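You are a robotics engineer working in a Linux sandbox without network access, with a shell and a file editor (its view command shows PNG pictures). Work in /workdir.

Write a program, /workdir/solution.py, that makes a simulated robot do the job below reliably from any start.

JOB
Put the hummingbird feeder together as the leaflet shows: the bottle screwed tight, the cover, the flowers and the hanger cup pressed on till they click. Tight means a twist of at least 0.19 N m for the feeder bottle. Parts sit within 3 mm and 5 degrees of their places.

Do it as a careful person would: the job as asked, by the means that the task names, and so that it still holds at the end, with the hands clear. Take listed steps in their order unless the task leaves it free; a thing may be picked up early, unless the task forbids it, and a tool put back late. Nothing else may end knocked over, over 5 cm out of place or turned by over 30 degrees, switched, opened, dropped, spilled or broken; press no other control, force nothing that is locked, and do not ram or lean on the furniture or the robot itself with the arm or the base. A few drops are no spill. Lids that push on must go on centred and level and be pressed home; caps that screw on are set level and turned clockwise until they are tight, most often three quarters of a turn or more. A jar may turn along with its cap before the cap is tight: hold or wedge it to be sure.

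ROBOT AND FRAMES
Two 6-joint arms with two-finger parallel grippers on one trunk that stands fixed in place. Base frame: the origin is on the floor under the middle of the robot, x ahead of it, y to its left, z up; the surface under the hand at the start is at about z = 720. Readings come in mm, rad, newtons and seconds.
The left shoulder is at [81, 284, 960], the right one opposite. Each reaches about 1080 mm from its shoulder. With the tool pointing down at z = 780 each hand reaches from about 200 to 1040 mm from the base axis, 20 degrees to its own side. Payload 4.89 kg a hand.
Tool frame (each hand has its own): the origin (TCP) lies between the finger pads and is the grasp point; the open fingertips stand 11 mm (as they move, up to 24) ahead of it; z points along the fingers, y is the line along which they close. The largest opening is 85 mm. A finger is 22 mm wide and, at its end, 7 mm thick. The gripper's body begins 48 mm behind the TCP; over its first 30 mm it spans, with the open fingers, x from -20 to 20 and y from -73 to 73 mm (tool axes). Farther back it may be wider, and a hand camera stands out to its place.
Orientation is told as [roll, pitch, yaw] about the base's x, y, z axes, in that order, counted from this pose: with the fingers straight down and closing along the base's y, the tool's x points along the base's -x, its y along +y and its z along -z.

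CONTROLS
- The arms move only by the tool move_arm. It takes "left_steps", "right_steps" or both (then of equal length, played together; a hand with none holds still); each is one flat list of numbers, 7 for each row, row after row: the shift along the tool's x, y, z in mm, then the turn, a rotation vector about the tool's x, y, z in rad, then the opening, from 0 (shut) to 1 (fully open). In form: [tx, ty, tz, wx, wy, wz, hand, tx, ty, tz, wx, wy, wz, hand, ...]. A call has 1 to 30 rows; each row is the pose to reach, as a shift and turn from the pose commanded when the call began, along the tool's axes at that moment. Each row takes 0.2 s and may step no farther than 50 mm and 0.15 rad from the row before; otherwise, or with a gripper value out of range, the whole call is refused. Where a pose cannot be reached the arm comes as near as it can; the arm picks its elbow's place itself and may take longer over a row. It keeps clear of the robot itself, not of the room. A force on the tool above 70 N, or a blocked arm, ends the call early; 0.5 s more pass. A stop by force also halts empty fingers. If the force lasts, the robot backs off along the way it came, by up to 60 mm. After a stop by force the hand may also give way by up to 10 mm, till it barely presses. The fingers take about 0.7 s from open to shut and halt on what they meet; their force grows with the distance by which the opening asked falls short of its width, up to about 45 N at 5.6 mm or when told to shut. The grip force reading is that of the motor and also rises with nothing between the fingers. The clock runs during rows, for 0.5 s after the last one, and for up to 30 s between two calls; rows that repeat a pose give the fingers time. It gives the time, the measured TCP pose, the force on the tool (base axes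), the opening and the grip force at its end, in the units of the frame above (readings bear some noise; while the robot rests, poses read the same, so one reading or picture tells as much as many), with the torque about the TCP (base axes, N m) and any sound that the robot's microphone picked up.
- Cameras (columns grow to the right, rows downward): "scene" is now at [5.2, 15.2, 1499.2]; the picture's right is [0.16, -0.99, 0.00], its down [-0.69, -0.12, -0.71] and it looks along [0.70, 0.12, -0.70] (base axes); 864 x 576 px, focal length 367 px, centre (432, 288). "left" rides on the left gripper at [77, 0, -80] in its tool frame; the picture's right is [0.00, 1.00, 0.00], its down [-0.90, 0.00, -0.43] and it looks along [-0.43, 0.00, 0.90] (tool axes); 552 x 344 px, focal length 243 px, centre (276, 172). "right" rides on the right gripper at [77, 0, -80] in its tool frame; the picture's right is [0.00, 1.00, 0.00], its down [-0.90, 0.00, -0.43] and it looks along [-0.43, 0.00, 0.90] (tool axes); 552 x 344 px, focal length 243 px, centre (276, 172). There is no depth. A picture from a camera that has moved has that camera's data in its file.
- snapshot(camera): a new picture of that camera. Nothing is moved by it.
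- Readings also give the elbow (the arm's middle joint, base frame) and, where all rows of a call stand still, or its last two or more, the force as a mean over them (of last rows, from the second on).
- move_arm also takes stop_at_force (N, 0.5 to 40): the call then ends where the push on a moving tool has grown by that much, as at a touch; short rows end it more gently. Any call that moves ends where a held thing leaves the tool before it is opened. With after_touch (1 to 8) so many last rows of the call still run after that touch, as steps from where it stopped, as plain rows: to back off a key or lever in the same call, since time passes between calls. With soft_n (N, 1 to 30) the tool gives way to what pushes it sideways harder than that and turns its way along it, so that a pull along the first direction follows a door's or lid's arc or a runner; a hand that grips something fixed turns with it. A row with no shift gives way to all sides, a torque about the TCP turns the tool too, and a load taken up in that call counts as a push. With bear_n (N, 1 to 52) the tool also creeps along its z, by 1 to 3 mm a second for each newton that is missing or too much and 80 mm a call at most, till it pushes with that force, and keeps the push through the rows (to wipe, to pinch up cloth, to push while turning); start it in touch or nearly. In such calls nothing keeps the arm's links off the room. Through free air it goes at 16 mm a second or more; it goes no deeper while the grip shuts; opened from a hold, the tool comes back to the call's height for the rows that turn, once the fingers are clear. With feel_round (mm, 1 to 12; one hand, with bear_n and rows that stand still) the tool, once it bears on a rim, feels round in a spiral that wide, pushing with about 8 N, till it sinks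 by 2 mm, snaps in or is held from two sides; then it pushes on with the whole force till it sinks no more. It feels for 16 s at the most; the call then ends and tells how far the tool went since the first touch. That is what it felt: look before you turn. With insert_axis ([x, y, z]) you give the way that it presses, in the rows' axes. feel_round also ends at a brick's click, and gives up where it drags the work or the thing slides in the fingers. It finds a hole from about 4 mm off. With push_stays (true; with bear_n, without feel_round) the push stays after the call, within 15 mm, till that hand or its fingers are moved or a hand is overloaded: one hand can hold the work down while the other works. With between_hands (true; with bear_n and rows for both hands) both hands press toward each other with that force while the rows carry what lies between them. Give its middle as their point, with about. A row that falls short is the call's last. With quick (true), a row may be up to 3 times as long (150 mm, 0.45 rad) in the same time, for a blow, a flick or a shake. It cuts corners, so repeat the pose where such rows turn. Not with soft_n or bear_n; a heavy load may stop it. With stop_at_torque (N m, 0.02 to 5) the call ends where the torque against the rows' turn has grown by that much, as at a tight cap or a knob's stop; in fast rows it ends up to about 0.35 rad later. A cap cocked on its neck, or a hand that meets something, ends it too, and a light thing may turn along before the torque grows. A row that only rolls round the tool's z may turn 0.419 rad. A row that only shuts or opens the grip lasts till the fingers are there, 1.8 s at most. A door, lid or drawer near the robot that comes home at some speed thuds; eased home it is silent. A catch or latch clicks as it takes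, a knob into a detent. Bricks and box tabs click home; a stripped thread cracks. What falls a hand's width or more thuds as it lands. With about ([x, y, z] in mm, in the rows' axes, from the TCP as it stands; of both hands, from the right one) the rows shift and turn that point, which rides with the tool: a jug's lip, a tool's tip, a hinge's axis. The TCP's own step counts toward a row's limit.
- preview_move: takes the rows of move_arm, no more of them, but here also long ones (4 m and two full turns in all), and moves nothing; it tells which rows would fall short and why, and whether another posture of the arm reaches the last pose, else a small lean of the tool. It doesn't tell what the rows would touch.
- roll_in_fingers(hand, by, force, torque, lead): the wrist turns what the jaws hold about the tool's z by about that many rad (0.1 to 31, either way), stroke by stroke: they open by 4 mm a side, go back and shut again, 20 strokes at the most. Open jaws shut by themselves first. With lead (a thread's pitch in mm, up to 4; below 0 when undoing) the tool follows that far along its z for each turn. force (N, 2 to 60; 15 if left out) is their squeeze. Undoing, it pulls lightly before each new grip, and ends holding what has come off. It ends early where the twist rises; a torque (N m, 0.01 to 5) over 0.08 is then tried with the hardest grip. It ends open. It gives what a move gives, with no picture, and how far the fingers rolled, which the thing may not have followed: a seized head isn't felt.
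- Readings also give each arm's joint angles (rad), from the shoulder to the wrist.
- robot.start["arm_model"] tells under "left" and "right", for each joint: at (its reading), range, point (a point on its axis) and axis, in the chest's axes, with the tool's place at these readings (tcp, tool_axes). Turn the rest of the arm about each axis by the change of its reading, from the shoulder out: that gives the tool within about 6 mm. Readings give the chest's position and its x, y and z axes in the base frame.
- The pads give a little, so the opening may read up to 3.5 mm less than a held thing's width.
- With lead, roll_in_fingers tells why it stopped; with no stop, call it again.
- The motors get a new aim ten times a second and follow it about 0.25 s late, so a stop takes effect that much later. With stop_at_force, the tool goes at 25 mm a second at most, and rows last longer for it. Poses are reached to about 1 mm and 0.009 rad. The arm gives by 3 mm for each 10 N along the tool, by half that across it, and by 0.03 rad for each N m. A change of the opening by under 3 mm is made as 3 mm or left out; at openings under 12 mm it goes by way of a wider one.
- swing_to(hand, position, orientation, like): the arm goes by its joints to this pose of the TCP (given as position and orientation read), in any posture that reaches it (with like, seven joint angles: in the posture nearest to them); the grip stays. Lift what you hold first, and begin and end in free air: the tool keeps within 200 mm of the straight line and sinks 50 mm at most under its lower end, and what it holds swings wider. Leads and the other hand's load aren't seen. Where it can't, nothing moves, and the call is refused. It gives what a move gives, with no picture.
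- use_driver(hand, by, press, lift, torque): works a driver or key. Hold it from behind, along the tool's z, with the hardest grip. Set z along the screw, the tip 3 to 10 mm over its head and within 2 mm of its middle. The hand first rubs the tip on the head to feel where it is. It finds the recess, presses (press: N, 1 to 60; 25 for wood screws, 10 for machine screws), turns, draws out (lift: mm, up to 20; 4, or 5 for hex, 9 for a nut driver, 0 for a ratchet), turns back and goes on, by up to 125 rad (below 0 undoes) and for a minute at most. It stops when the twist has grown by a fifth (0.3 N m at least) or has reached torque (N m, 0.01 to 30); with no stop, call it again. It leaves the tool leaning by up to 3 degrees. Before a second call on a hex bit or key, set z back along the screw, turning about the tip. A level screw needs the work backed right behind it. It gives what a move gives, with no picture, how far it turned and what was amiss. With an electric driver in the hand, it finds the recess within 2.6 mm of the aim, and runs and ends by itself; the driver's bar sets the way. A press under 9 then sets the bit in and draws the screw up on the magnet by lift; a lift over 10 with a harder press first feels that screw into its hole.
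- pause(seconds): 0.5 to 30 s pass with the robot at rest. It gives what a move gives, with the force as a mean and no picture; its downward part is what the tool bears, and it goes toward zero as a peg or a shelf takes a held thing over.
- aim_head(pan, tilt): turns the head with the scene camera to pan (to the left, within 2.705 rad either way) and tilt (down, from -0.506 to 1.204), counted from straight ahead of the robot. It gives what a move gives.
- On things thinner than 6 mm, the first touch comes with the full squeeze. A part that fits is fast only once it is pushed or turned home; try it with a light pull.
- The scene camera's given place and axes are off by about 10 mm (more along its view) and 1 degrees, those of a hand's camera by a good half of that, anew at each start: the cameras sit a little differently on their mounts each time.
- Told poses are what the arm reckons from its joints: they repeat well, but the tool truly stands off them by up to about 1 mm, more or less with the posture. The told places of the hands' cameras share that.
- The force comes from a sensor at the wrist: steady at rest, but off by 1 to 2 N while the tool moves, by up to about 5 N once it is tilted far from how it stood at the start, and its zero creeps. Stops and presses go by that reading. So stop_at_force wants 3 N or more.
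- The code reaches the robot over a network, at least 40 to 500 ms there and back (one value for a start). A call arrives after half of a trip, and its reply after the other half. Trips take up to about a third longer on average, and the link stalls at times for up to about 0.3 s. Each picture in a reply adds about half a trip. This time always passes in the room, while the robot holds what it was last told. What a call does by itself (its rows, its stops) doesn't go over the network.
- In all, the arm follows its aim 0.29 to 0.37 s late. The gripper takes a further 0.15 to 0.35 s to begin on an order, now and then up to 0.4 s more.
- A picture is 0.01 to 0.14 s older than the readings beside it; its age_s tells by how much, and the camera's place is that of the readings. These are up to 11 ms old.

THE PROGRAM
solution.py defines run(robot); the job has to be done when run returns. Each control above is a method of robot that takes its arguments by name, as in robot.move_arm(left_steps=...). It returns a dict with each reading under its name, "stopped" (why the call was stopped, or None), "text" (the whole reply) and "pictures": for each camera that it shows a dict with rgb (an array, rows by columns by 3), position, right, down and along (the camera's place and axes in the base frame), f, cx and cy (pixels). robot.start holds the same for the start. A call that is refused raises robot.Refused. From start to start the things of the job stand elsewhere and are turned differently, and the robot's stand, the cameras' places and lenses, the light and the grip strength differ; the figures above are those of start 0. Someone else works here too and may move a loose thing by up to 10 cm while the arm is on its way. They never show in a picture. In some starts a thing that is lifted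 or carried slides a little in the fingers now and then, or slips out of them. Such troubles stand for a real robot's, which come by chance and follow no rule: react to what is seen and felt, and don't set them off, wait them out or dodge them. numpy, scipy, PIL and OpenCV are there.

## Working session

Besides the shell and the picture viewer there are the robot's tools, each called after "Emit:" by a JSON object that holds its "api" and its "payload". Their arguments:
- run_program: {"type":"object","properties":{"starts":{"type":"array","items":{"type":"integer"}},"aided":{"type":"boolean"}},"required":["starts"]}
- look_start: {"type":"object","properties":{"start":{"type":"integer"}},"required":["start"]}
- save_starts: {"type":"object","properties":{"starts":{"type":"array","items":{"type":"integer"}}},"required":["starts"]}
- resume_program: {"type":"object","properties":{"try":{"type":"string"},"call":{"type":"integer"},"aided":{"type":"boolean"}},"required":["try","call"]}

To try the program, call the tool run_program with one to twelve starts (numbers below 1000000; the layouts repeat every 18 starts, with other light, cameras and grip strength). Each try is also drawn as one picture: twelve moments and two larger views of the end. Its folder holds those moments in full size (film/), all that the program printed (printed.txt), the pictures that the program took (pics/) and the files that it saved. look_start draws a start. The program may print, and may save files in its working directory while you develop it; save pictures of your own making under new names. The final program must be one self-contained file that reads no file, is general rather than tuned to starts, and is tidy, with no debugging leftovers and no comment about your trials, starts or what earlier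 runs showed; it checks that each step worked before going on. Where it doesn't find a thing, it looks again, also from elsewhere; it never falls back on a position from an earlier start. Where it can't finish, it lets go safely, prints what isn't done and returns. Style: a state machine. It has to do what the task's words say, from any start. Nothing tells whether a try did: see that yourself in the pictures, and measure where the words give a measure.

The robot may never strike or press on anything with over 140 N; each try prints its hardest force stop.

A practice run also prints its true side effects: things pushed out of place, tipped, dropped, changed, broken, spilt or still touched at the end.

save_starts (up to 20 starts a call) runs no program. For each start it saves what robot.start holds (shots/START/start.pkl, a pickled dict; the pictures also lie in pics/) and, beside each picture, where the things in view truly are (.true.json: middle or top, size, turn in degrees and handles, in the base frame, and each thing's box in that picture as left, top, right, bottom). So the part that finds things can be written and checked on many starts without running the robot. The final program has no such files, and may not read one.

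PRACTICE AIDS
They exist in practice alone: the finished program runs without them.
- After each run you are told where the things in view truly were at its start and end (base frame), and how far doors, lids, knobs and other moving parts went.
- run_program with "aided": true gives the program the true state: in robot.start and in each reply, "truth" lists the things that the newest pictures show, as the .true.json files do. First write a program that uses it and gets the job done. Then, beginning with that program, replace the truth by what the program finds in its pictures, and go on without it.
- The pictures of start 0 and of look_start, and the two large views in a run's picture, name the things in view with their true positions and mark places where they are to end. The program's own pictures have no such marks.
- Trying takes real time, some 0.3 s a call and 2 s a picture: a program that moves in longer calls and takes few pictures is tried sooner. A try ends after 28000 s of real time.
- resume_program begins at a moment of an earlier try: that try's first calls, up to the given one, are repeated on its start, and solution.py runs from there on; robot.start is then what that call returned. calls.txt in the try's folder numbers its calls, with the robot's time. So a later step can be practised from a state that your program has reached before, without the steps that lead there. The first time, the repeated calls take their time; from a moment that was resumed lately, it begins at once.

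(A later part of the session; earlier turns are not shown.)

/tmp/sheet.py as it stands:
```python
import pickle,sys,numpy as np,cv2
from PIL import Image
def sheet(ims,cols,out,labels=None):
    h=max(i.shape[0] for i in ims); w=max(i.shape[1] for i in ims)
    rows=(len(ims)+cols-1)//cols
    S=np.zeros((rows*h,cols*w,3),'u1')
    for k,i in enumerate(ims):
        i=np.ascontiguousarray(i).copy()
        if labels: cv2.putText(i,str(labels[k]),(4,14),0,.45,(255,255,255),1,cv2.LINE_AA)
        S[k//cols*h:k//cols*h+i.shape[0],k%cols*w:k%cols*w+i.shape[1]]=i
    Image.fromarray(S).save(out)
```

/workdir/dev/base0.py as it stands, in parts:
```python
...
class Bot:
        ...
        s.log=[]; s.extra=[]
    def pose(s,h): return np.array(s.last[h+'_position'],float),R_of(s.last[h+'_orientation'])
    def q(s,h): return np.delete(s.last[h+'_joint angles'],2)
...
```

Emit:
{"api": "run_program", "payload": {"starts": [19,22,25,28,31,32,44,48], "aided": true}}

```text
start 19: the program ran to its end; ended at 68 s after 56 calls; force stops 0; side effects: none; picture: runs/016_start19/film.png
truly, at the start (base frame, mm): feeder dish middle [723.0, 312.0, 733.0], turned -47.0 degrees; feeder cover middle [956.0, 282.0, 736.0], turned 78.0 degrees; feeder flower middle [657.0, 18.0, 732.0], turned 119.0 degrees; feeder flower middle [852.0, -332.0, 732.0], turned 161.0 degrees; feeder flower middle [703.0, -181.0, 732.0], turned 139.0 degrees; feeder flower middle [926.0, -310.0, 732.0], turned -144.0 degrees; feeder bottle middle [957.0, 37.0, 748.0], turned -23.0 degrees; hanger cup middle [891.0, 513.0, 744.0], turned 153.0 degrees; flower block middle [825.0, -165.0, 729.0], turned -90.0 degrees; bottle block middle [960.0, -120.0, 732.0], turned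 -90.0 degrees
truly, at the end (base frame, mm): feeder dish middle [723.0, 312.0, 733.0], turned -47.0 degrees; feeder cover middle [956.0, 282.0, 736.0], turned 78.0 degrees; feeder flower middle [657.0, 18.0, 732.0], turned 119.0 degrees; feeder flower middle [852.0, -332.0, 732.0], turned 161.0 degrees; feeder flower middle [703.0, -181.0, 732.0], turned 139.0 degrees; feeder flower middle [926.0, -310.0, 732.0], turned -144.0 degrees; feeder bottle middle [957.0, 37.0, 748.0], turned -23.0 degrees; hanger cup middle [891.0, 513.0, 744.0], turned 153.0 degrees

start 22: the program ran to its end; ended at 90 s after 56 calls; force stops 0; side effects: none; picture: runs/016_start22/film.png
truly, at the start (base frame, mm): feeder dish middle [775.0, 20.0, 733.0], turned -109.0 degrees; feeder cover middle [911.0, 243.0, 736.0], turned 166.0 degrees; feeder flower middle [1030.0, -131.0, 732.0], turned -121.0 degrees; feeder flower middle [650.0, -157.0, 732.0], turned -179.0 degrees; feeder flower middle [934.0, -173.0, 732.0], turned -112.0 degrees; feeder flower middle [665.0, -294.0, 732.0], turned 77.0 degrees; feeder bottle middle [918.0, -307.0, 748.0], turned 142.0 degrees; hanger cup middle [678.0, 334.0, 744.0], turned -18.0 degrees; flower block middle [725.0, -215.0, 729.0], turned -90.0 degrees; bottle block middle [860.0, -170.0, 732.0], turned -90.0 degrees
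truly, at the end (base frame, mm): feeder dish middle [775.0, 20.0, 733.0], turned -109.0 degrees; feeder cover middle [911.0, 243.0, 736.0], turned 166.0 degrees; feeder flower middle [1030.0, -131.0, 732.0], turned -121.0 degrees; feeder flower middle [650.0, -157.0, 732.0], turned -179.0 degrees; feeder flower middle [934.0, -173.0, 732.0], turned -112.0 degrees; feeder flower middle [665.0, -294.0, 732.0], turned 77.0 degrees; feeder bottle middle [918.0, -307.0, 748.0], turned 142.0 degrees; hanger cup middle [678.0, 334.0, 744.0], turned -18.0 degrees

start 25: the program ran to its end; ended at 76 s after 56 calls; force stops 0; side effects: none; picture: runs/016_start25/film.png
truly, at the start (base frame, mm): feeder dish middle [715.0, 197.0, 733.0], turned 88.0 degrees; feeder cover middle [737.0, 383.0, 736.0], turned 30.0 degrees; feeder flower middle [864.0, 276.0, 732.0], turned 54.0 degrees; feeder flower middle [786.0, 57.0, 732.0], turned 145.0 degrees; feeder flower middle [672.0, -41.0, 729.0], turned -28.0 degrees; feeder flower middle [796.0, -141.0, 732.0], turned -63.0 degrees; feeder bottle middle [958.0, 153.0, 748.0], turned -63.0 degrees; hanger cup middle [701.0, 607.0, 744.0], turned -135.0 degrees; flower block middle [716.0, -45.0, 729.0], turned -93.0 degrees; bottle block middle [860.0, 30.0, 732.0], turned -90.0 degrees
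truly, at the end (base frame, mm): feeder dish middle [715.0, 197.0, 733.0], turned 88.0 degrees; feeder cover middle [737.0, 383.0, 736.0], turned 30.0 degrees; feeder flower middle [864.0, 276.0, 732.0], turned 54.0 degrees; feeder flower middle [786.0, 57.0, 732.0], turned 145.0 degrees; feeder flower middle [672.0, -41.0, 729.0], turned -28.0 degrees; feeder flower middle [796.0, -141.0, 732.0], turned -63.0 degrees; feeder bottle middle [958.0, 153.0, 748.0], turned -63.0 degrees; hanger cup middle [701.0, 607.0, 744.0], turned -135.0 degrees

start 28: the program ran to its end; ended at 75 s after 56 calls; force stops 0; side effects: none; picture: runs/016_start28/film.png
truly, at the start (base frame, mm): feeder dish middle [807.0, 234.0, 733.0], turned -168.0 degrees; feeder cover middle [627.0, 523.0, 736.0], turned -162.0 degrees; feeder flower middle [805.0, 21.0, 732.0], turned 83.0 degrees; feeder flower middle [650.0, -203.0, 732.0], turned -35.0 degrees; feeder flower middle [889.0, -174.0, 732.0], turned 147.0 degrees; feeder flower middle [650.0, -19.0, 732.0], turned 138.0 degrees; feeder bottle middle [736.0, -269.0, 749.0], turned -158.0 degrees; hanger cup middle [624.0, 274.0, 744.0], turned -100.0 degrees; flower block middle [725.0, -115.0, 729.0], turned -90.0 degrees; bottle block middle [860.0, -70.0, 732.0], turned -90.0 degrees
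truly, at the end (base frame, mm): feeder dish middle [807.0, 234.0, 733.0], turned -168.0 degrees; feeder cover middle [627.0, 523.0, 736.0], turned -162.0 degrees; feeder flower middle [805.0, 21.0, 732.0], turned 83.0 degrees; feeder flower middle [650.0, -203.0, 732.0], turned -35.0 degrees; feeder flower middle [889.0, -174.0, 732.0], turned 147.0 degrees; feeder flower middle [650.0, -19.0, 732.0], turned 138.0 degrees; feeder bottle middle [736.0, -269.0, 749.0], turned -158.0 degrees; hanger cup middle [624.0, 274.0, 744.0], turned -100.0 degrees

start 31: the program ran to its end; ended at 95 s after 56 calls; force stops 0; side effects: none; picture: runs/016_start31/film.png
truly, at the start (base frame, mm): feeder dish middle [927.0, 114.0, 733.0], turned -169.0 degrees; feeder cover middle [713.0, 323.0, 736.0], turned 102.0 degrees; feeder flower middle [743.0, 76.0, 732.0], turned 13.0 degrees; feeder flower middle [968.0, -197.0, 732.0], turned 59.0 degrees; feeder flower middle [742.0, -117.0, 732.0], turned 74.0 degrees; feeder flower middle [789.0, -12.0, 732.0], turned 94.0 degrees; feeder bottle middle [731.0, -310.0, 748.0], turned -78.0 degrees; hanger cup middle [908.0, 309.0, 744.0], turned 32.0 degrees; flower block middle [665.0, -100.0, 729.0], turned -106.0 degrees
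truly, at the end (base frame, mm): feeder dish middle [927.0, 114.0, 733.0], turned -169.0 degrees; feeder cover middle [713.0, 323.0, 736.0], turned 102.0 degrees; feeder flower middle [743.0, 76.0, 732.0], turned 13.0 degrees; feeder flower middle [968.0, -197.0, 732.0], turned 59.0 degrees; feeder flower middle [742.0, -117.0, 732.0], turned 74.0 degrees; feeder flower middle [789.0, -12.0, 732.0], turned 94.0 degrees; feeder bottle middle [731.0, -310.0, 748.0], turned -78.0 degrees; hanger cup middle [908.0, 309.0, 744.0], turned 32.0 degrees

start 32: the program ran to its end; ended at 82 s after 56 calls; force stops 0; side effects: none; picture: runs/016_start32/film.png
truly, at the start (base frame, mm): feeder dish middle [783.0, 223.0, 733.0], turned 72.0 degrees; feeder cover middle [771.0, 580.0, 736.0], turned -19.0 degrees; feeder flower middle [727.0, 402.0, 732.0], turned -167.0 degrees; feeder flower middle [981.0, 43.0, 732.0], turned 61.0 degrees; feeder flower middle [818.0, -210.0, 732.0], turned 127.0 degrees; feeder flower middle [690.0, 29.0, 732.0], turned 78.0 degrees; feeder bottle middle [969.0, 400.0, 748.0], turned 18.0 degrees; hanger cup middle [863.0, 457.0, 744.0], turned 85.0 degrees; flower block middle [775.0, -15.0, 729.0], turned -90.0 degrees
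truly, at the end (base frame, mm): feeder dish middle [783.0, 223.0, 733.0], turned 72.0 degrees; feeder cover middle [771.0, 580.0, 736.0], turned -19.0 degrees; feeder flower middle [727.0, 402.0, 732.0], turned -167.0 degrees; feeder flower middle [981.0, 43.0, 732.0], turned 61.0 degrees; feeder flower middle [818.0, -210.0, 732.0], turned 127.0 degrees; feeder flower middle [690.0, 29.0, 732.0], turned 78.0 degrees; feeder bottle middle [969.0, 400.0, 748.0], turned 18.0 degrees; hanger cup middle [863.0, 457.0, 744.0], turned 85.0 degrees

start 44: the program ran to its end; ended at 89 s after 56 calls; force stops 0; side effects: none; picture: runs/016_start44/film.png
truly, at the start (base frame, mm): feeder dish middle [678.0, 305.0, 733.0], turned 107.0 degrees; feeder cover middle [910.0, 396.0, 736.0], turned 71.0 degrees; feeder flower middle [883.0, 41.0, 732.0], turned 91.0 degrees; feeder flower middle [739.0, -87.0, 732.0], turned 47.0 degrees; feeder flower middle [1022.0, 233.0, 732.0], turned 122.0 degrees; feeder flower middle [886.0, -94.0, 732.0], turned 55.0 degrees; feeder bottle middle [737.0, 33.0, 748.0], turned 11.0 degrees; flower block middle [825.0, -15.0, 729.0], turned -90.0 degrees
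truly, at the end (base frame, mm): feeder dish middle [678.0, 305.0, 733.0], turned 107.0 degrees; feeder cover middle [910.0, 396.0, 736.0], turned 71.0 degrees; feeder flower middle [883.0, 41.0, 732.0], turned 91.0 degrees; feeder flower middle [739.0, -87.0, 732.0], turned 47.0 degrees; feeder flower middle [1022.0, 233.0, 732.0], turned 122.0 degrees; feeder flower middle [886.0, -94.0, 732.0], turned 55.0 degrees; feeder bottle middle [737.0, 33.0, 748.0], turned 11.0 degrees; hanger cup middle [855.0, 532.0, 744.0], turned -114.0 degrees

start 48: the program ran to its end; ended at 80 s after 56 calls; force stops 0; side effects: none; picture: runs/016_start48/film.png
truly, at the start (base frame, mm): feeder dish middle [877.0, 156.0, 733.0], turned 88.0 degrees; feeder cover middle [937.0, 390.0, 736.0], turned -160.0 degrees; feeder flower middle [697.0, -173.0, 732.0], turned -27.0 degrees; feeder flower middle [672.0, -66.0, 732.0], turned -105.0 degrees; feeder flower middle [884.0, -206.0, 732.0], turned 124.0 degrees; feeder flower middle [855.0, -97.0, 732.0], turned -151.0 degrees; feeder bottle middle [1054.0, -129.0, 748.0], turned 5.0 degrees; hanger cup middle [840.0, 550.0, 744.0], turned -150.0 degrees; flower block middle [775.0, -65.0, 729.0], turned -90.0 degrees; bottle block middle [910.0, -20.0, 732.0], turned -90.0 degrees
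truly, at the end (base frame, mm): feeder dish middle [877.0, 156.0, 733.0], turned 88.0 degrees; feeder cover middle [937.0, 390.0, 736.0], turned -160.0 degrees; feeder flower middle [697.0, -173.0, 732.0], turned -27.0 degrees; feeder flower middle [672.0, -66.0, 732.0], turned -105.0 degrees; feeder flower middle [884.0, -206.0, 732.0], turned 124.0 degrees; feeder flower middle [855.0, -97.0, 732.0], turned -151.0 degrees; feeder bottle middle [1054.0, -129.0, 748.0], turned 5.0 degrees; hanger cup middle [840.0, 550.0, 744.0], turned -150.0 degrees
```

```bash
cd /workdir; python3 - <<'E'
import sys; sys.path.insert(0,'/tmp')
from sheet import *
ims=[]
for s in (19,22,25,28,31,32,44,48):
    L=pickle.load(open(f'/workdir/runs/016_start{s}/log.pkl','rb'))
    ims.append(L[0]['pic']['rgb'][90:430,180:760])
sheet(ims,3,'/tmp/a.png')
L=pickle.load(open(f'/workdir/runs/016_start32/log.pkl','rb'))
print([(i,e['tag']) for i,e in enumerate(L)])
sheet([e['pic']['rgb'] for e in L if e['tag']=='survey']+[e['pic']['rgb'] for e in L if e['tag']=='feeder bottle'],3,'/tmp/b.png')
E
```

```text
[(0, 'scene'), (1, 'survey'), (2, 'survey'), (3, 'survey'), (4, 'survey'), (5, 'feeder dish'), (6, 'feeder cover'), (7, 'feeder flower'), (8, 'feeder bottle'), (9, 'hanger cup'), (10, 'survey'), (11, 'survey'), (12, 'survey'), (13, 'survey'), (14, 'feeder flower'), (15, 'feeder flower'), (16, 'feeder flower')]
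```

View /tmp/a.png

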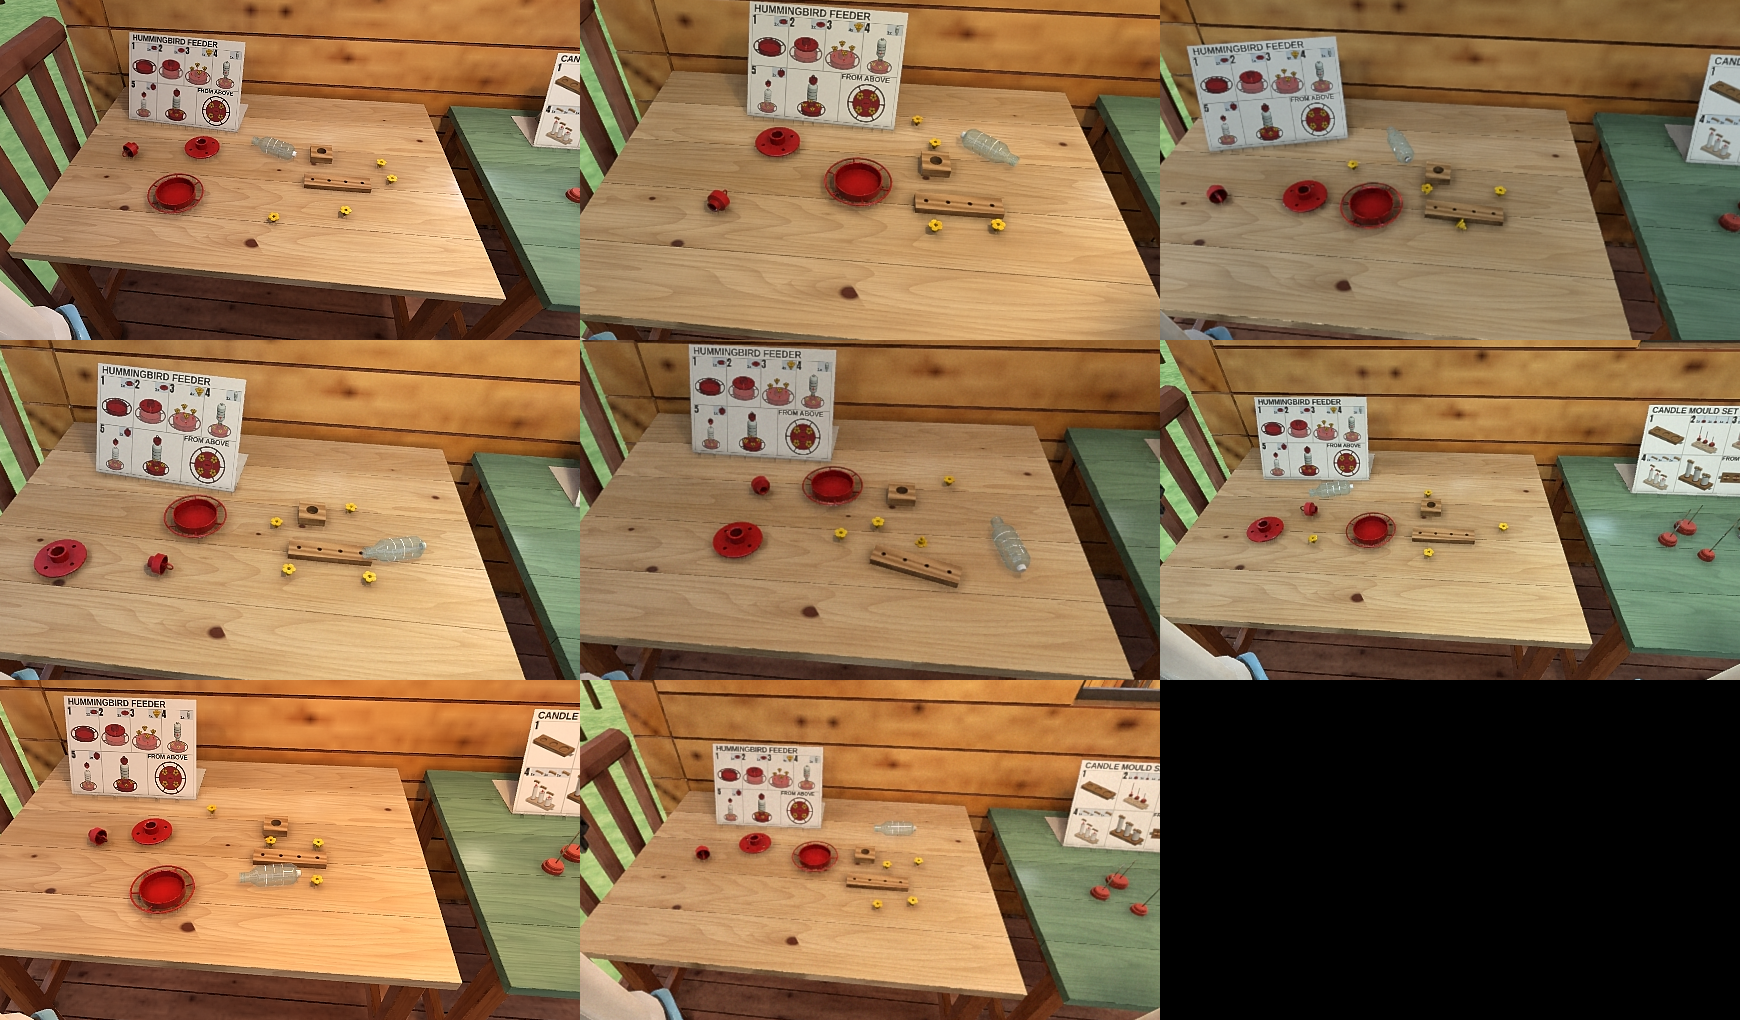

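View /tmp/b.png

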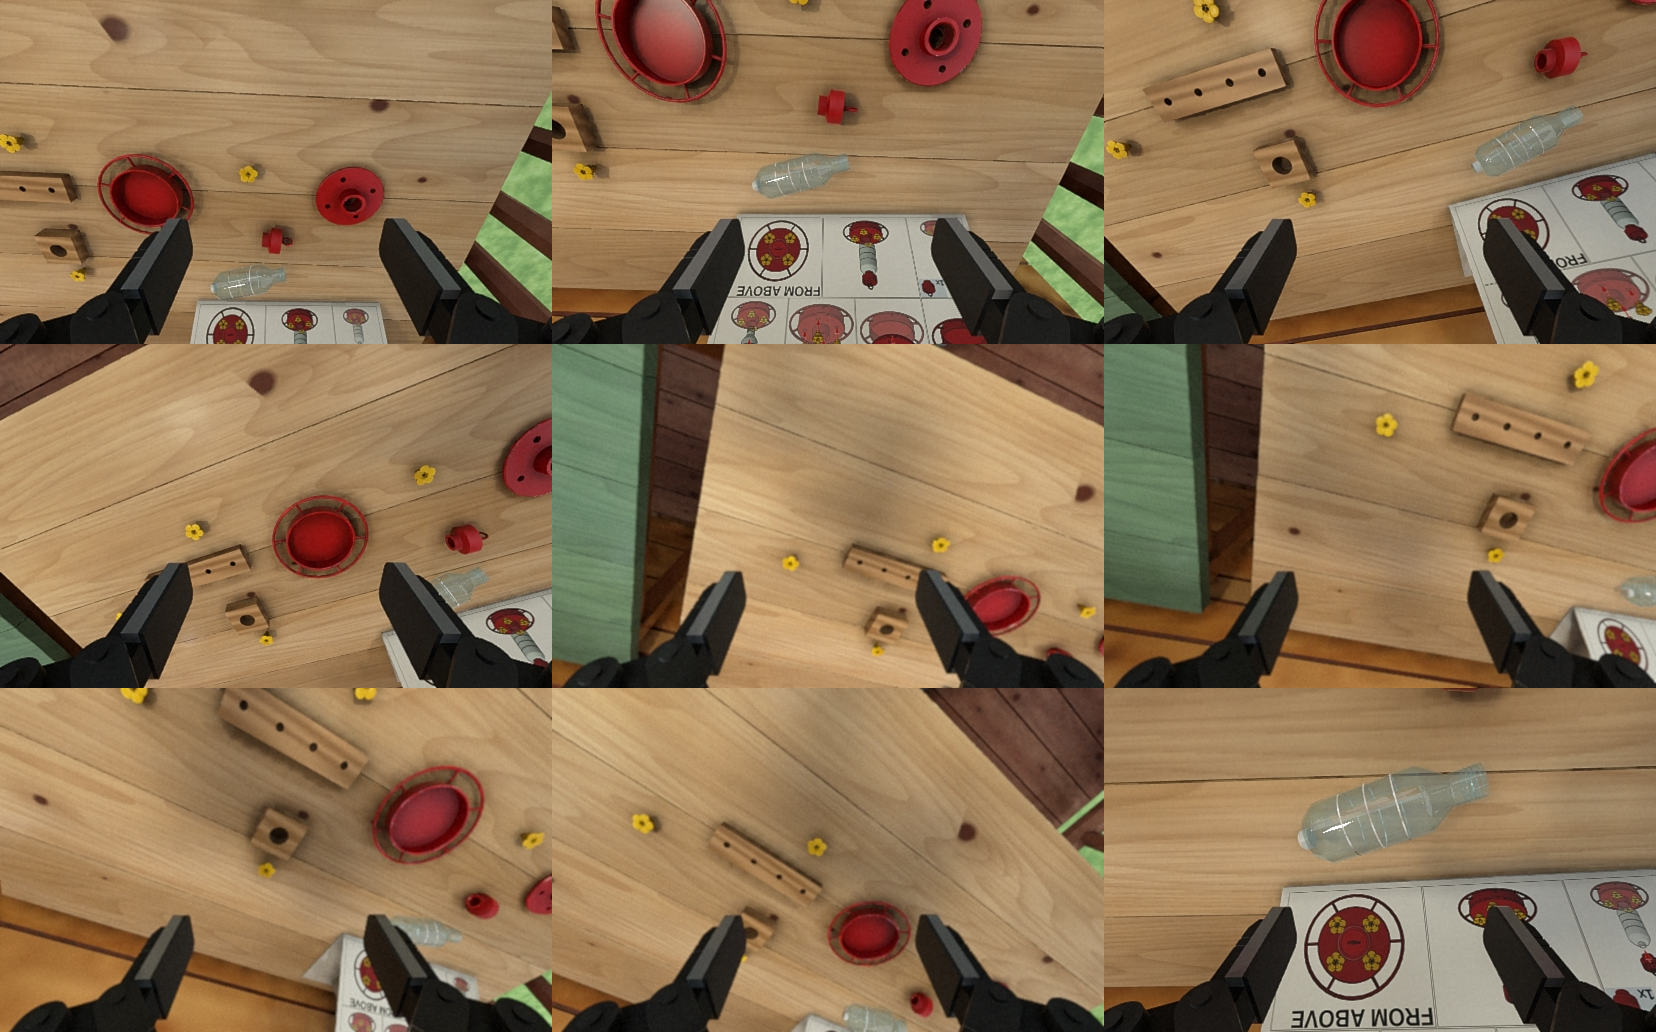

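```bash
cd /workdir
cat > dev/a_geo.py <<'E'
"""Puts the hummingbird feeder together: cover, four flowers, bottle, hanger cup.

The program is a state machine (class Job). Parts are found by fitting their outlines to the
pictures of the hand cameras, whose mounts are calibrated at the start. Every grasp and every
move is chosen among candidates that the arm reaches with room to spare. Units: mm, rad, N.
"""
from dataclasses import dataclass, field
from itertools import combinations, product

import cv2
import numpy as np
from scipy.optimize import least_squares
from scipy.spatial.transform import Rotation

# ------------------------------------------------------------------------------------ geometry

X, Y, Z = np.eye(3)
DEG = np.pi / 180
TABLE = 720.0
TABLE_AREA = ((400.0, 1220.0), (-470.0, 740.0))
DOWN = np.diag([-1.0, 1.0, -1.0])


def length(v):
    return np.linalg.norm(v, axis=-1)


def unit(v):
    return v / (length(v)[..., None] + 1e-12)


def level(v):
    return v * (1.0, 1.0, 0.0)


def heading(angle):
    return np.array([np.cos(angle), np.sin(angle), 0.0])


def bearing(v):
    return np.arctan2(v[1], v[0])


def wrapped(angle, period=2 * np.pi):
    return (angle + period / 2) % period - period / 2


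def angle_between(u, v):
    return np.arctan2(length(np.cross(u, v)), u @ v)


def turn(vector):
    """Rotation matrix of a rotation vector."""
    return cv2.Rodrigues(np.asarray(vector, float))[0]


def turn_vector(matrix):
    return Rotation.from_matrix(matrix).as_rotvec()


def turn_onto(u, v):
    """The smallest rotation that takes direction u to direction v."""
    return turn(unit(np.cross(u, v)) * angle_between(u, v))


def axes_from(z, x):
    """Axes with this z, and with x as near to the given one as can be."""
    z = unit(z)
    x = unit(x - z * (x @ z))
    return np.stack([x, np.cross(z, x), z], axis=1)


class Pose:
    """A place p with axes R."""

    def __init__(self, p=(0.0, 0.0, 0.0), R=np.eye(3)):
        self.p, self.R = np.array(p, float), R
        self.x, self.y, self.z = R.T

    def __matmul__(self, other):
        return Pose(self.outer(other.p), self.R @ other.R)

    def inverse(self):
        return Pose(-self.p @ self.R, self.R.T)

    def outer(self, points):
        return points @ self.R.T + self.p

    def inner(self, points):
        return (points - self.p) @ self.R

    def shifted(self, by):
        return Pose(self.p + by, self.R)

    def turned(self, matrix, about):
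        return Pose(about + matrix @ (self.p - about), matrix @ self.R)

    def angle_to(self, other):
        return np.arccos(np.clip((np.sum(self.R * other.R) - 1) / 2, -1, 1))

    def toward(self, other, share):
        return Pose(self.p + share * (other.p - self.p),
                    self.R @ turn(share * turn_vector(self.R.T @ other.R)))


E
cat > dev/b_shapes.py <<'E'
# -------------------------------------------------------------------------------------- shapes

def circle(radius, z, x=0.0, y=0.0, count=48):
    a = np.arange(count) * 2 * np.pi / count
    return np.stack([x + radius * np.cos(a), y + radius * np.sin(a), np.full(count, z)], axis=1)


def lathe(*profile, **where):
    """Convex solid of revolution through (radius, z) pairs."""
    return np.vstack([circle(r, z, **where) for r, z in profile])


def corners(xs, ys, zs):
    return np.array(list(product(xs, ys, zs)), float)


@dataclass(eq=False)
class Shape:
    """A kind of thing, in its own axes: z is its axis, and z = 0 its foot."""
    name: str
    tint: str                                   # which colour map shows it
    solids: list                                # convex point sets that give its outline
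    middle: float                               # z of the point that it is located by
    radius: float                               # half its width
    drums: list = field(default_factory=list)   # (radius, z0, z1): the room it takes
    boxes: list = field(default_factory=list)   # (pose, half sizes): the room it takes
    tilts: tuple = (0.0,)                       # tilts at which it rests on the table
    spins: tuple = (0.0,)                       # turns about its axis that look different
    holes: list = field(default_factory=list)   # rims of dark holes
    count: int = 1


HOLE_PLACES = [41.0 * heading(a) for a in np.arange(4) * 90 * DEG]
PLATE_TOP, COLLAR_TOP, BOTTLE_TOP = 12.6, 33.0, 160.0
RING_RADIUS, RING_Z = 80.0, 18.0
LEAFLET_LEAN = 20 * DEG

DISH = Shape("dish", "red", [lathe((56.5, 0), (56.5, 26), count=64)], 13, 57,
             drums=[(57, 0, 26), (83, 15, 21)])
COVER = Shape("cover", "red",
              [lathe((59.9, 9.8), (59.9, 11), (58.3, PLATE_TOP), count=64),
               lathe((52, 0), (52, 9.8)), lathe((20.6, PLATE_TOP), (20.6, COLLAR_TOP))], 12, 60,
              drums=[(60, 0, PLATE_TOP), (21, 0, COLLAR_TOP)],
              holes=[circle(4.8, PLATE_TOP, x, y, 16) for x, y, _ in HOLE_PLACES])
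FLOWER = Shape("flower", "yellow",
               [lathe((6.4, 21.3), (7, 22.6), (6.4, 24), x=x, y=y, count=20)
                for x, y, _ in (8.7 * heading(a) for a in np.arange(5) * 72 * DEG)]
               + [lathe((7.8, 10), (7.8, 22), count=20), lathe((4, 0), (4, 10), count=16)], 22.6, 15,
               drums=[(15.5, 21, 24), (8, 10, 22), (4, 0, 10)],
               tilts=(0.0, 62 * DEG, np.pi), spins=tuple(np.arange(4) * 18 * DEG), count=4)
BOTTLE = Shape("bottle", "clear",
               [lathe((13.2, 0), (13.2, 26)), lathe((13.2, 25), (27.5, 46), (27.5, 136), (19, 148)),
                lathe((9, 148), (9, BOTTLE_TOP), count=24)], 80, 28,
               drums=[(28, 38, 148), (20, 25, 38), (13.5, 0, 25), (9, 148, BOTTLE_TOP)],
               tilts=(90 * DEG,))
CUP = Shape("cup", "red", [lathe((13.9, 0), (13.9, 13)), lathe((14, 12.7), (24, 15), (24, 34))], 24.5, 24,
            drums=[(24, 13, 35), (14, 0, 59)], tilts=(92 * DEG, 0.0))
RACK = Shape("flower block", "dark", [corners((-100, 100), (-25, 25), (0, 18))], 18, 100,
             boxes=[(Pose(9 * Z), (100, 25, 9))],
             holes=[circle(5, 18, x, 0, 16) for x in (-75, -25, 25, 75)])
BLOCK = Shape("bottle block", "dark", [corners((-35, 35), (-35, 35), (0, 24))], 24, 35,
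              boxes=[(Pose(12 * Z), (35, 35, 12))], holes=[circle(15, 24, count=32)])
LEAFLET = Shape("leaflet", "white",
                [np.array([(t * 96.5, y, t * 265) for t in np.linspace(0, 1, 8)
                           for y in np.linspace(-210, 210, 8)])], 0, 210,
                boxes=[(Pose((90.5, 0, 117), turn(LEAFLET_LEAN * Y)), (45, 210, 141))])
PARTS = (DISH, COVER, FLOWER, BOTTLE, CUP)


@dataclass(eq=False)
class Thing:
    shape: Shape
    pose: Pose
    score: float = 0.0

    @property
    def middle(self):
        return self.pose.p + self.shape.middle * self.pose.z

    @property
    def tilt(self):
        return angle_between(self.pose.z, Z)

    def distance(self, points):
        """How far each point lies outside the thing (below zero: inside)."""
        own = self.pose.inner(points)
        radial = np.hypot(own[:, 0], own[:, 1])
        excess = [np.stack([radial - r, np.abs(own[:, 2] - (z0 + z1) / 2) - (z1 - z0) / 2], axis=1)
                  for r, z0, z1 in self.shape.drums]
        excess += [np.abs(pose.inner(own)) - half for pose, half in self.shape.boxes]
        return np.min([length(np.maximum(e, 0)) + np.minimum(e.max(axis=1), 0) for e in excess], axis=0)


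def resting(shape, place, tilt=0.0, yaw=0.0, spin=0.0):
    """The pose of a thing on the table with its middle over this place."""
    R = turn(yaw * Z) @ turn(tilt * Y) @ turn(spin * Z)
    lowest = min((solid @ R[2]).min() for solid in shape.solids)
    return Pose(level(place - shape.middle * R[:, 2]) + (TABLE - lowest) * Z, R)


def fingertip(gap):
    """How far the fingertips stand ahead of the TCP."""
    return 24.1 - 13.6 * (max(gap - 8.0, 0.0) / 77) ** 2.15


def finger_solids(gap):
    """Pads and links of both fingers, in the tool's axes."""
    tip, half = fingertip(gap), gap / 2
    solids = []
    for side in (-1, 1):
        pad = corners((-11, 11), (half, half + 7), (tip - 38, tip))
        back = np.vstack([corners((-8, 8), (half + 7, half + 9), (tip - 6,)),
                          corners((-14, 14), (half + 1, half + 20), (tip - 44,))])
        link = np.vstack([corners((-20, 20), (half - 1, half + 28), (tip - 42,)),
                          corners((-20, 20), (8, 30 + gap / 2), (-62,))])
        solids += [solid * (1, side, 1) for solid in (pad, back, link)]
    return solids


E
cat > dev/c_vision.py <<'E'
# -------------------------------------------------------------------------------------- vision

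TINT_LEVEL = {"red": 0.6, "yellow": 0.42, "clear": 0.22, "white": 0.3}
LEAST_STEP = {"red": 0.25, "yellow": 0.2, "clear": 0.1, "white": 0.15, "dark": 0.12}
EDGE_NOISE = 0.35


def sample(image, pixels):
    flat = pixels.reshape(1, -1, 2).astype(np.float32)
    pieces = [cv2.remap(image, flat[:, k:k + 30000], None, cv2.INTER_LINEAR,
                        borderMode=cv2.BORDER_REPLICATE)[0] for k in range(0, flat.shape[1], 30000)]
    return np.concatenate(pieces).reshape(pixels.shape[:-1] + image.shape[2:])


def paint(canvas, pixels, value=1):
    hull = cv2.convexHull(np.clip(pixels, -9000, 9000).astype(np.float32))
    cv2.fillConvexPoly(canvas, np.round(hull * 16).astype(np.int32), value, shift=4)


class View:
    """A picture with its camera's pose, and colour maps measured against the table's wood."""

    def __init__(self, picture, camera, wood=None):
        self.rgb = picture["rgb"].astype(np.float32)
        self.camera, self.focal = camera, picture["f"]
        self.centre = np.array([picture["cx"], picture["cy"]]) - 0.5
        self.size = np.array(self.rgb.shape[1::-1])
        self.hidden = np.zeros(self.rgb.shape[:2], np.float32)
        r, g, b = np.log(cv2.GaussianBlur(self.rgb, (0, 0), 0.7) + 8).transpose(2, 0, 1)
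        if wood is None:
            pixels = self.project(corners(np.arange(500, 1000, 10), np.arange(-350, 600, 10), [TABLE]))
            pixels = pixels[self.shows(pixels)]
            wood = [np.median(sample(channel, pixels)) for channel in (r - g, b - g, g)]
        self.wood = wood
        warm, blue, bright = r - g - wood[0], b - g - wood[1], g - wood[2]
        grey = np.minimum(blue - warm, 0.6)
        self.maps = {"red": np.minimum(warm, 1.3),
                     "yellow": np.minimum(-blue - 1.5 * np.maximum(warm, 0), 1.0),
                     "clear": grey + np.minimum(bright + 0.6, 0),
                     "white": grey + np.minimum(bright + 0.5, 0),
                     "dark": -r}

    def project(self, points):
        own = self.camera.inner(points)
        return self.centre + self.focal * own[..., :2] / np.maximum(own[..., 2:], 5.0)

    def scale_at(self, point):
        """Pixels to the millimetre."""
        return self.focal / max(self.camera.inner(point)[2], 20.0)

    def rays(self, pixels):
        flat = (pixels - self.centre) / self.focal
        return np.concatenate([flat, np.ones(flat.shape[:-1] + (1,))], axis=-1)

    def point_at(self, pixel, z):
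        ray = self.camera.R @ self.rays(pixel)
        return self.camera.p + ray * (z - self.camera.p[2]) / min(ray[2], -0.05)

    def shows(self, pixels, border=3):
        inside = np.all((pixels > border) & (pixels < self.size - 1 - border), axis=-1)
        return inside & (sample(self.hidden, pixels) < 0.5)

    def without(self, solids, margin=2):
        """The same view, blind wherever these solids appear."""
        cover = np.zeros_like(self.hidden)
        for solid in solids:
            ahead = solid[self.camera.inner(solid)[:, 2] > 10]
            if len(ahead) > 2:
                paint(cover, self.project(ahead))
        grown = cv2.dilate(cover, cv2.getStructuringElement(cv2.MORPH_ELLIPSE, (2 * margin + 1,) * 2))
        view = object.__new__(View)
        view.__dict__ = dict(self.__dict__, hidden=np.maximum(self.hidden, grown))
        return view

    def mask(self, tint):
        return np.clip((self.maps[tint] / TINT_LEVEL[tint] - 1) * 2 + 0.5, 0, 1) * (1 - self.hidden)


def solids_of(*things):
    return [thing.pose.outer(solid) for thing in things for solid in thing.shape.solids]


def outline(view, solids, pose):
    """Points (own axes) on the outline of a union of convex solids, and their normals in the picture."""
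    hulls = []
    for solid in solids:
        pixels = view.project(pose.outer(solid))
        order = cv2.convexHull(pixels.astype(np.float32), returnPoints=False)[:, 0]
        sides = np.roll(pixels[order], -1, axis=0) - pixels[order]
        hulls.append((solid[order], pixels[order], length(sides), unit(sides[:, ::-1] * (1, -1))))
    points, normals = [], []
    for hull in hulls:
        corner, _, lengths, normal = hull
        along = np.concatenate([[0], np.cumsum(lengths)])
        steps = np.linspace(0, along[-1], int(np.clip(along[-1] / 2.5, 16, 160)), endpoint=False)
        k = np.minimum(np.searchsorted(along, steps, "right") - 1, len(corner) - 1)
        share = (steps - along[k]) / (lengths[k] + 1e-9)
        own = corner[k] + share[:, None] * (np.roll(corner, -1, axis=0)[k] - corner[k])
        pixels, free = view.project(pose.outer(own)), np.ones(len(k), bool)
        for other in hulls:
            if other is not hull:
                free &= (pixels @ other[3].T - np.sum(other[1] * other[3], axis=1)).max(axis=1) > 0.7
        points.append(own[free])
        normals.append(normal[k][free])
    return np.vstack(points), np.vstack(normals)


def find_edges(view, tint, pixels, normals, reach):
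    """Where, along each normal, the tint falls off; nan where it doesn't."""
    offsets = np.arange(-reach - 3, reach + 3.1, 0.5)
    profile = sample(view.maps[tint], pixels[:, None] + offsets[:, None] * normals[:, None])
    total = np.concatenate([np.zeros((len(pixels), 1)), np.cumsum(profile, axis=1)], axis=1)
    mean = (total[:, 5:] - total[:, :-5]) / 5
    fall = mean[:, :-6] - mean[:, 6:]
    offsets = offsets[5:-5]
    best = np.argmax(np.minimum(fall, 4 * LEAST_STEP[tint] + 0.2 * fall)
                     * (1 - 0.4 * (offsets / (reach + 1)) ** 2), axis=1)
    found = fall[np.arange(len(best)), best] > LEAST_STEP[tint]
    edge, near = offsets[best], np.linspace(-2.5, 2.5, 11)
    for _ in range(2):
        colours = sample(view.rgb, pixels[:, None] + (edge[:, None] + near)[..., None] * normals[:, None])
        outer = colours[:, -2:].mean(axis=1, keepdims=True)
        contrast = colours[:, :2].mean(axis=1, keepdims=True) - outer
        inside = np.sum((colours - outer) * contrast, axis=2) / (np.sum(contrast ** 2, axis=2) + 1e-6)
        edge = edge + 5.5 * (np.clip(inside, 0, 1).mean(axis=1) - 0.5)
    return np.where(found & view.shows(pixels + edge[:, None] * normals), edge, np.nan)


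def freedom(shifts=(), turns=()):
    """Ways in which a pose may be wrong, each a vector as long as its likely error."""
    return np.array([[*v, 0, 0, 0] for v in shifts] + [[0, 0, 0, *v] for v in turns], float).T


@dataclass
class Fit:
    pose: Pose
    support: float      # share of the visible outline that lies on an edge
    seen: float         # share of the outline that is visible
    surprise: float     # how far the pose moved, in likely errors


def fit_outline(view, shape, pose, ways, reaches=(6, 3, 2, 2), holes=()):
    """Moves a pose in the given ways till the shape's outline lies on edges of the picture."""
    start, pivot, amounts = pose, pose.p + shape.middle * pose.z, np.zeros(ways.shape[1])
    support = seen = 0.0
    for reach in reaches:
        curves = [(shape.tint, shape.solids)] * (shape.tint != "dark") + [("dark", [rim]) for rim in holes]
        points, normals, targets, whole = [], [], [], 0
        for tint, solids in curves:
            own, normal = outline(view, solids, pose)
            pixels = view.project(pose.outer(own))
            whole += len(own)
            shown = view.shows(pixels)
            if shown.any():
                own, normal, pixels = own[shown], normal[shown], pixels[shown]
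                points.append(own)
                normals.append(normal)
                targets.append(np.sum(pixels * normal, axis=1) + find_edges(view, tint, pixels, normal, reach))
        if not points:
            return Fit(start, 0.0, 0.0, 0.0)
        points, normals, targets = np.vstack(points), np.vstack(normals), np.concatenate(targets)
        visible, found = len(points), np.isfinite(targets)
        points, normals, targets = points[found], normals[found], targets[found]
        if len(points) < 6:
            return Fit(start, 0.0, visible / whole, 0.0)
        for softness in (reach / 2, reach / 3, reach / 4):
            world = pose.outer(points)
            own = view.camera.inner(world)
            miss = np.sum(view.project(world) * normals, axis=1) - targets
            slope = np.column_stack([normals, -np.sum(normals * own[:, :2], axis=1) / own[:, 2]])
            slope = slope * view.focal / own[:, 2:] @ view.camera.R.T
            middle = pose.p + shape.middle * pose.z
            jacobian = np.hstack([slope, np.cross(world - middle, slope)]) @ ways
            weight = min(1.0, 40 / len(miss)) / EDGE_NOISE ** 2 / (1 + (miss / softness) ** 2)
            amounts -= np.linalg.solve(jacobian.T * weight @ jacobian + np.eye(len(amounts)),
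                                       jacobian.T @ (weight * miss) + amounts)
            change = ways @ amounts
            pose = start.turned(turn(change[3:]), pivot).shifted(change[:3])
        miss = np.sum(view.project(pose.outer(points)) * normals, axis=1) - targets
        support, seen = np.exp(-(miss / 1.2) ** 2).sum() / visible, visible / whole
    return Fit(pose, support, seen, length(amounts))


def overlaps(view, shape, poses, slack):
    """For each pose: how well its silhouette covers a patch of the tint, at the best shift near by."""
    middle = poses[0].p + shape.middle * poses[0].z
    centre, scale = view.project(middle), view.scale_at(middle)
    zoom = 9.0 / (shape.radius * scale)
    extent = max(np.abs(view.project(pose.outer(solid)) - centre).max()
                 for pose in poses for solid in shape.solids)
    half, play = int(min(extent * zoom, 70)) + 5, int(slack * scale * zoom)
    to_window = np.hstack([zoom * np.eye(2), (half + play - zoom * centre)[:, None]])
    mask, known = (cv2.warpAffine(cv2.GaussianBlur(image, (0, 0), max(0.4 / zoom, 0.3)), to_window,
                                  (2 * (half + play) + 1,) * 2)
                   for image in (view.mask(shape.tint), 1 - view.hidden))
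    results = []
    for pose in poses:
        fine = np.zeros((4 * (2 * half + 1),) * 2, np.float32)
        for solid in shape.solids:
            paint(fine, ((view.project(pose.outer(solid)) - centre) * zoom + half) * 4 + 1.5)
        body = cv2.resize(fine, (2 * half + 1,) * 2, interpolation=cv2.INTER_AREA)
        around = cv2.dilate(body, cv2.getStructuringElement(cv2.MORPH_ELLIPSE, (9, 9))) - body
        common, stray, area = (cv2.matchTemplate(image, kernel, cv2.TM_CCORR)
                               for image, kernel in ((mask, body), (mask, around), (known, body)))
        share = common / (np.maximum(area, 0.75 * body.sum()) + stray + 1e-6)
        row, column = np.unravel_index(np.argmax(share), share.shape)
        own = pose.p + shape.middle * pose.z
        moved = view.point_at(view.project(own) + (np.array([column, row]) - play) / zoom, own[2])
        results.append((float(share[row, column]), pose.shifted(moved - own)))
    return results


def top_view(view, image, z, step, area):
    """An image as seen from straight above on the plane at this height, and its pixels' places."""
    xs, ys = (np.arange(low, high, step) for low, high in area)
    places = np.stack([*np.meshgrid(xs, ys, indexing="ij"), np.full((len(xs), len(ys)), z)], axis=-1)
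    pixels = view.project(places)
    return sample(image, pixels), view.shows(pixels, 0), places


def peaks(response, least, spacing, most):
    highest = cv2.dilate(response, np.ones((spacing, spacing)))
    found = np.argwhere((response == highest) & (response > least))
    chosen = []
    for index in found[np.argsort(-response[tuple(found.T)])]:
        if all(np.abs(index - other).max() > spacing / 2 for other in chosen):
            chosen.append(tuple(index))
        if len(chosen) == most:
            break
    return chosen


def table_freedom(shape, pose, slack=20.0):
    lying = abs(pose.z[2]) < 0.9
    turns = [0.4 * Z] * bool(lying or shape.holes or shape is LEAFLET) + [0.4 * pose.z] * (len(shape.spins) > 1)
    return freedom([slack * X, slack * Y], turns)


def ring_share(view, place):
    """The share of a perch ring round this place that shows as a thin red line."""
    best = 0.0
    for radius in RING_RADIUS + np.array([-3.0, 0.0, 3.0]):
        rings = [view.project(level(place) + circle(radius + d, TABLE + RING_Z)) for d in (-9, 0, 9)]
        shown = view.shows(rings[1])
        if shown.sum() > 15:
            inner, on, outer = (sample(view.maps["red"], ring[shown]) for ring in rings)
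            best = max(best, np.mean((on - outer > 0.12) & (on - np.minimum(inner, 0.5) > 0.12)))
    return best


def detect(view, shape, area=TABLE_AREA):
    """The things of this shape that rest on the table within the area, best first."""
    step = shape.radius / 4
    mask = cv2.GaussianBlur(view.mask(shape.tint), (0, 0), 1.0)
    top, shown, places = top_view(view, mask, TABLE + min(shape.middle, shape.radius), step, area)
    top *= shown
    response = cv2.GaussianBlur(top, (0, 0), 2.5) - 0.8 * cv2.GaussianBlur(top, (0, 0), 7)
    things = []
    for index in peaks(response, 0.15, 7, shape.count + 4):
        poses = [resting(shape, places[index], tilt, yaw, spin) for tilt in shape.tilts
                 for yaw in (np.arange(24) * 15 * DEG if 0.1 < tilt < 3 else [0.0])
                 for spin in (shape.spins[::4] if 0.1 < tilt < 3 else shape.spins)]
        matches = sorted(overlaps(view, shape, poses, 1.5 * shape.radius), key=lambda match: -match[0])
        if matches[0][0] < 0.45:
            continue
        tried, rivals = [], []
        for share, pose in matches:
            if share > matches[0][0] - 0.2 and len(tried) < 5 and all(pose.z @ z < 0.75 for z in tried):
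                tried.append(pose.z)
                fit = fit_outline(view, shape, pose, table_freedom(shape, pose))
                if fit.seen > 0.55 and fit.support > 0.3:
                    share = overlaps(view, shape, [fit.pose], 0)[0][0]
                    rivals.append(Thing(shape, fit.pose, (share + fit.support) / 2))
        things += sorted(rivals, key=lambda thing: -thing.score)[:1]
    if shape in (DISH, COVER):
        things = [thing for thing in things if (ring_share(view, thing.middle) > 0.5) == (shape is DISH)]
    return distinct([thing for thing in things if thing.score > 0.58])


def distinct(things):
    kept = []
    for thing in sorted(things, key=lambda thing: -thing.score):
        if all(length(level(thing.middle - other.middle)) > 1.5 * thing.shape.radius for other in kept):
            kept.append(thing)
    return kept


E
cat > /tmp/ld.py <<'E'
import pickle,sys,time
sys.path.insert(0,'/tmp')
from sheet import sheet
import glob
for f in sorted(glob.glob('/workdir/dev/[a-f]_*.py')): exec(compile(open(f).read(),f,'exec'))
def told(pic):
    A=np.stack([pic['right'],pic['down'],pic['along']],1); u,_,vt=np.linalg.svd(A); return Pose(pic['position'],u@vt)
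NAMES={'feeder dish':DISH,'feeder cover':COVER,'feeder flower':FLOWER,'feeder bottle':BOTTLE,'hanger cup':CUP,'flower block':RACK,'bottle block':BLOCK,'leaflet':LEAFLET}
def drawn(view,things,s=1,hid=True):
    im=cv2.resize(view.rgb.astype('u1'),None,fx=s,fy=s,interpolation=cv2.INTER_CUBIC)
    if hid:
        cs,_=cv2.findContours(cv2.resize(view.hidden,None,fx=s,fy=s).astype('u1'),cv2.RETR_LIST,cv2.CHAIN_APPROX_NONE); cv2.drawContours(im,cs,-1,(255,0,255),1)
    for t in things:
        for sol in [t.shape.solids]+[[h] for h in t.shape.holes]:
            o,n=outline(view,sol,t.pose)
            for p in (view.project(t.pose.outer(o))+.5)*s-.5: cv2.circle(im,tuple(np.round(p).astype(int).clip(-999,9999)),0,(0,255,255),-1)
        cv2.putText(im,f'{t.shape.name[:3]}{t.score:.2f}',tuple((view.project(t.middle)*s+8).astype(int)),0,.35,(0,0,255),1)
    return im
def ctr(t):
    return t.pose.p+t.pose.z*{'dish':13,'cover':16.5,'flower':12,'bottle':80,'cup':29.5,'flower block':9,'bottle block':12}.get(t.shape.name,0)
E
cat > /tmp/t1.py <<'E'
exec(open('/tmp/ld.py').read())
ims=[]
for s in (19,22,25,28,31,32,44,48):
    L=pickle.load(open(f'/workdir/runs/016_start{s}/log.pkl','rb'))
    e=L[0]; v=View(e['pic'],told(e['pic'])); t0=time.time()
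    th=[t for sh in PARTS for t in detect(v,sh)]
    out=[]
    for t in th:
        d=min((length(ctr(t)[:2]-T['centre'][:2]) for T in e['truth'] if NAMES.get(T['name']) is t.shape),default=-1)
        out.append(f'{t.shape.name[:3]} {t.score:.2f} {d:.0f}')
    print(s,f'{time.time()-t0:.1f}s',' | '.join(out))
    ims.append(drawn(v,th)[90:430,180:760])
sheet(ims,3,'/tmp/a.png')
E
python3 /tmp/t1.py
```

```text
19 1.0s dis 0.85 17 | cov 0.89 22 | cov 0.83 207 | flo 0.76 19 | flo 0.76 26 | flo 0.74 18 | flo 0.72 34 | bot 0.82 22 | cup 0.89 23 | cup 0.65 211
22 1.0s dis 0.79 31 | cov 0.85 40 | cov 0.82 236 | flo 0.84 23 | flo 0.82 25 | flo 0.75 40 | flo 0.68 44 | bot 0.78 39 | bot 0.63 1062 | bot 0.58 323 | cup 0.84 27
25 1.0s cov 0.91 19 | cov 0.77 196 | flo 0.82 11 | flo 0.82 14 | flo 0.75 20 | flo 0.68 10 | bot 0.82 18 | bot 0.58 211 | cup 0.75 10
28 1.0s dis 0.88 7 | cov 0.83 19 | cov 0.82 342 | flo 0.85 4 | flo 0.82 6 | flo 0.82 10 | flo 0.71 11 | bot 0.75 11 | cup 0.89 10
31 1.0s cov 0.91 18 | cov 0.76 328 | flo 0.88 21 | flo 0.84 20 | flo 0.74 27 | flo 0.64 24 | bot 0.81 29 | bot 0.60 1079 | cup 0.81 26
32 1.1s cov 0.89 35 | cov 0.88 358 | flo 0.81 8 | flo 0.78 25 | flo 0.71 2 | flo 0.66 13 | bot 0.72 23 | bot 0.59 167 | cup 0.80 29 | cup 0.60 198 | cup 0.58 134
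44 1.1s dis 0.82 5 | cov 0.91 11 | cov 0.80 232 | flo 0.80 14 | flo 0.79 11 | flo 0.79 13 | flo 0.76 27 | bot 0.81 9 | bot 0.61 516 | cup 0.87 10 | cup 0.61 108 | cup 0.59 180
48 1.0s cov 0.87 43 | cov 0.84 253 | flo 0.77 29 | flo 0.72 30 | flo 0.68 25 | flo 0.64 38 | bot 0.69 46 | bot 0.62 308 | cup 0.75 30 | cup 0.62 152 | cup 0.60 214
```

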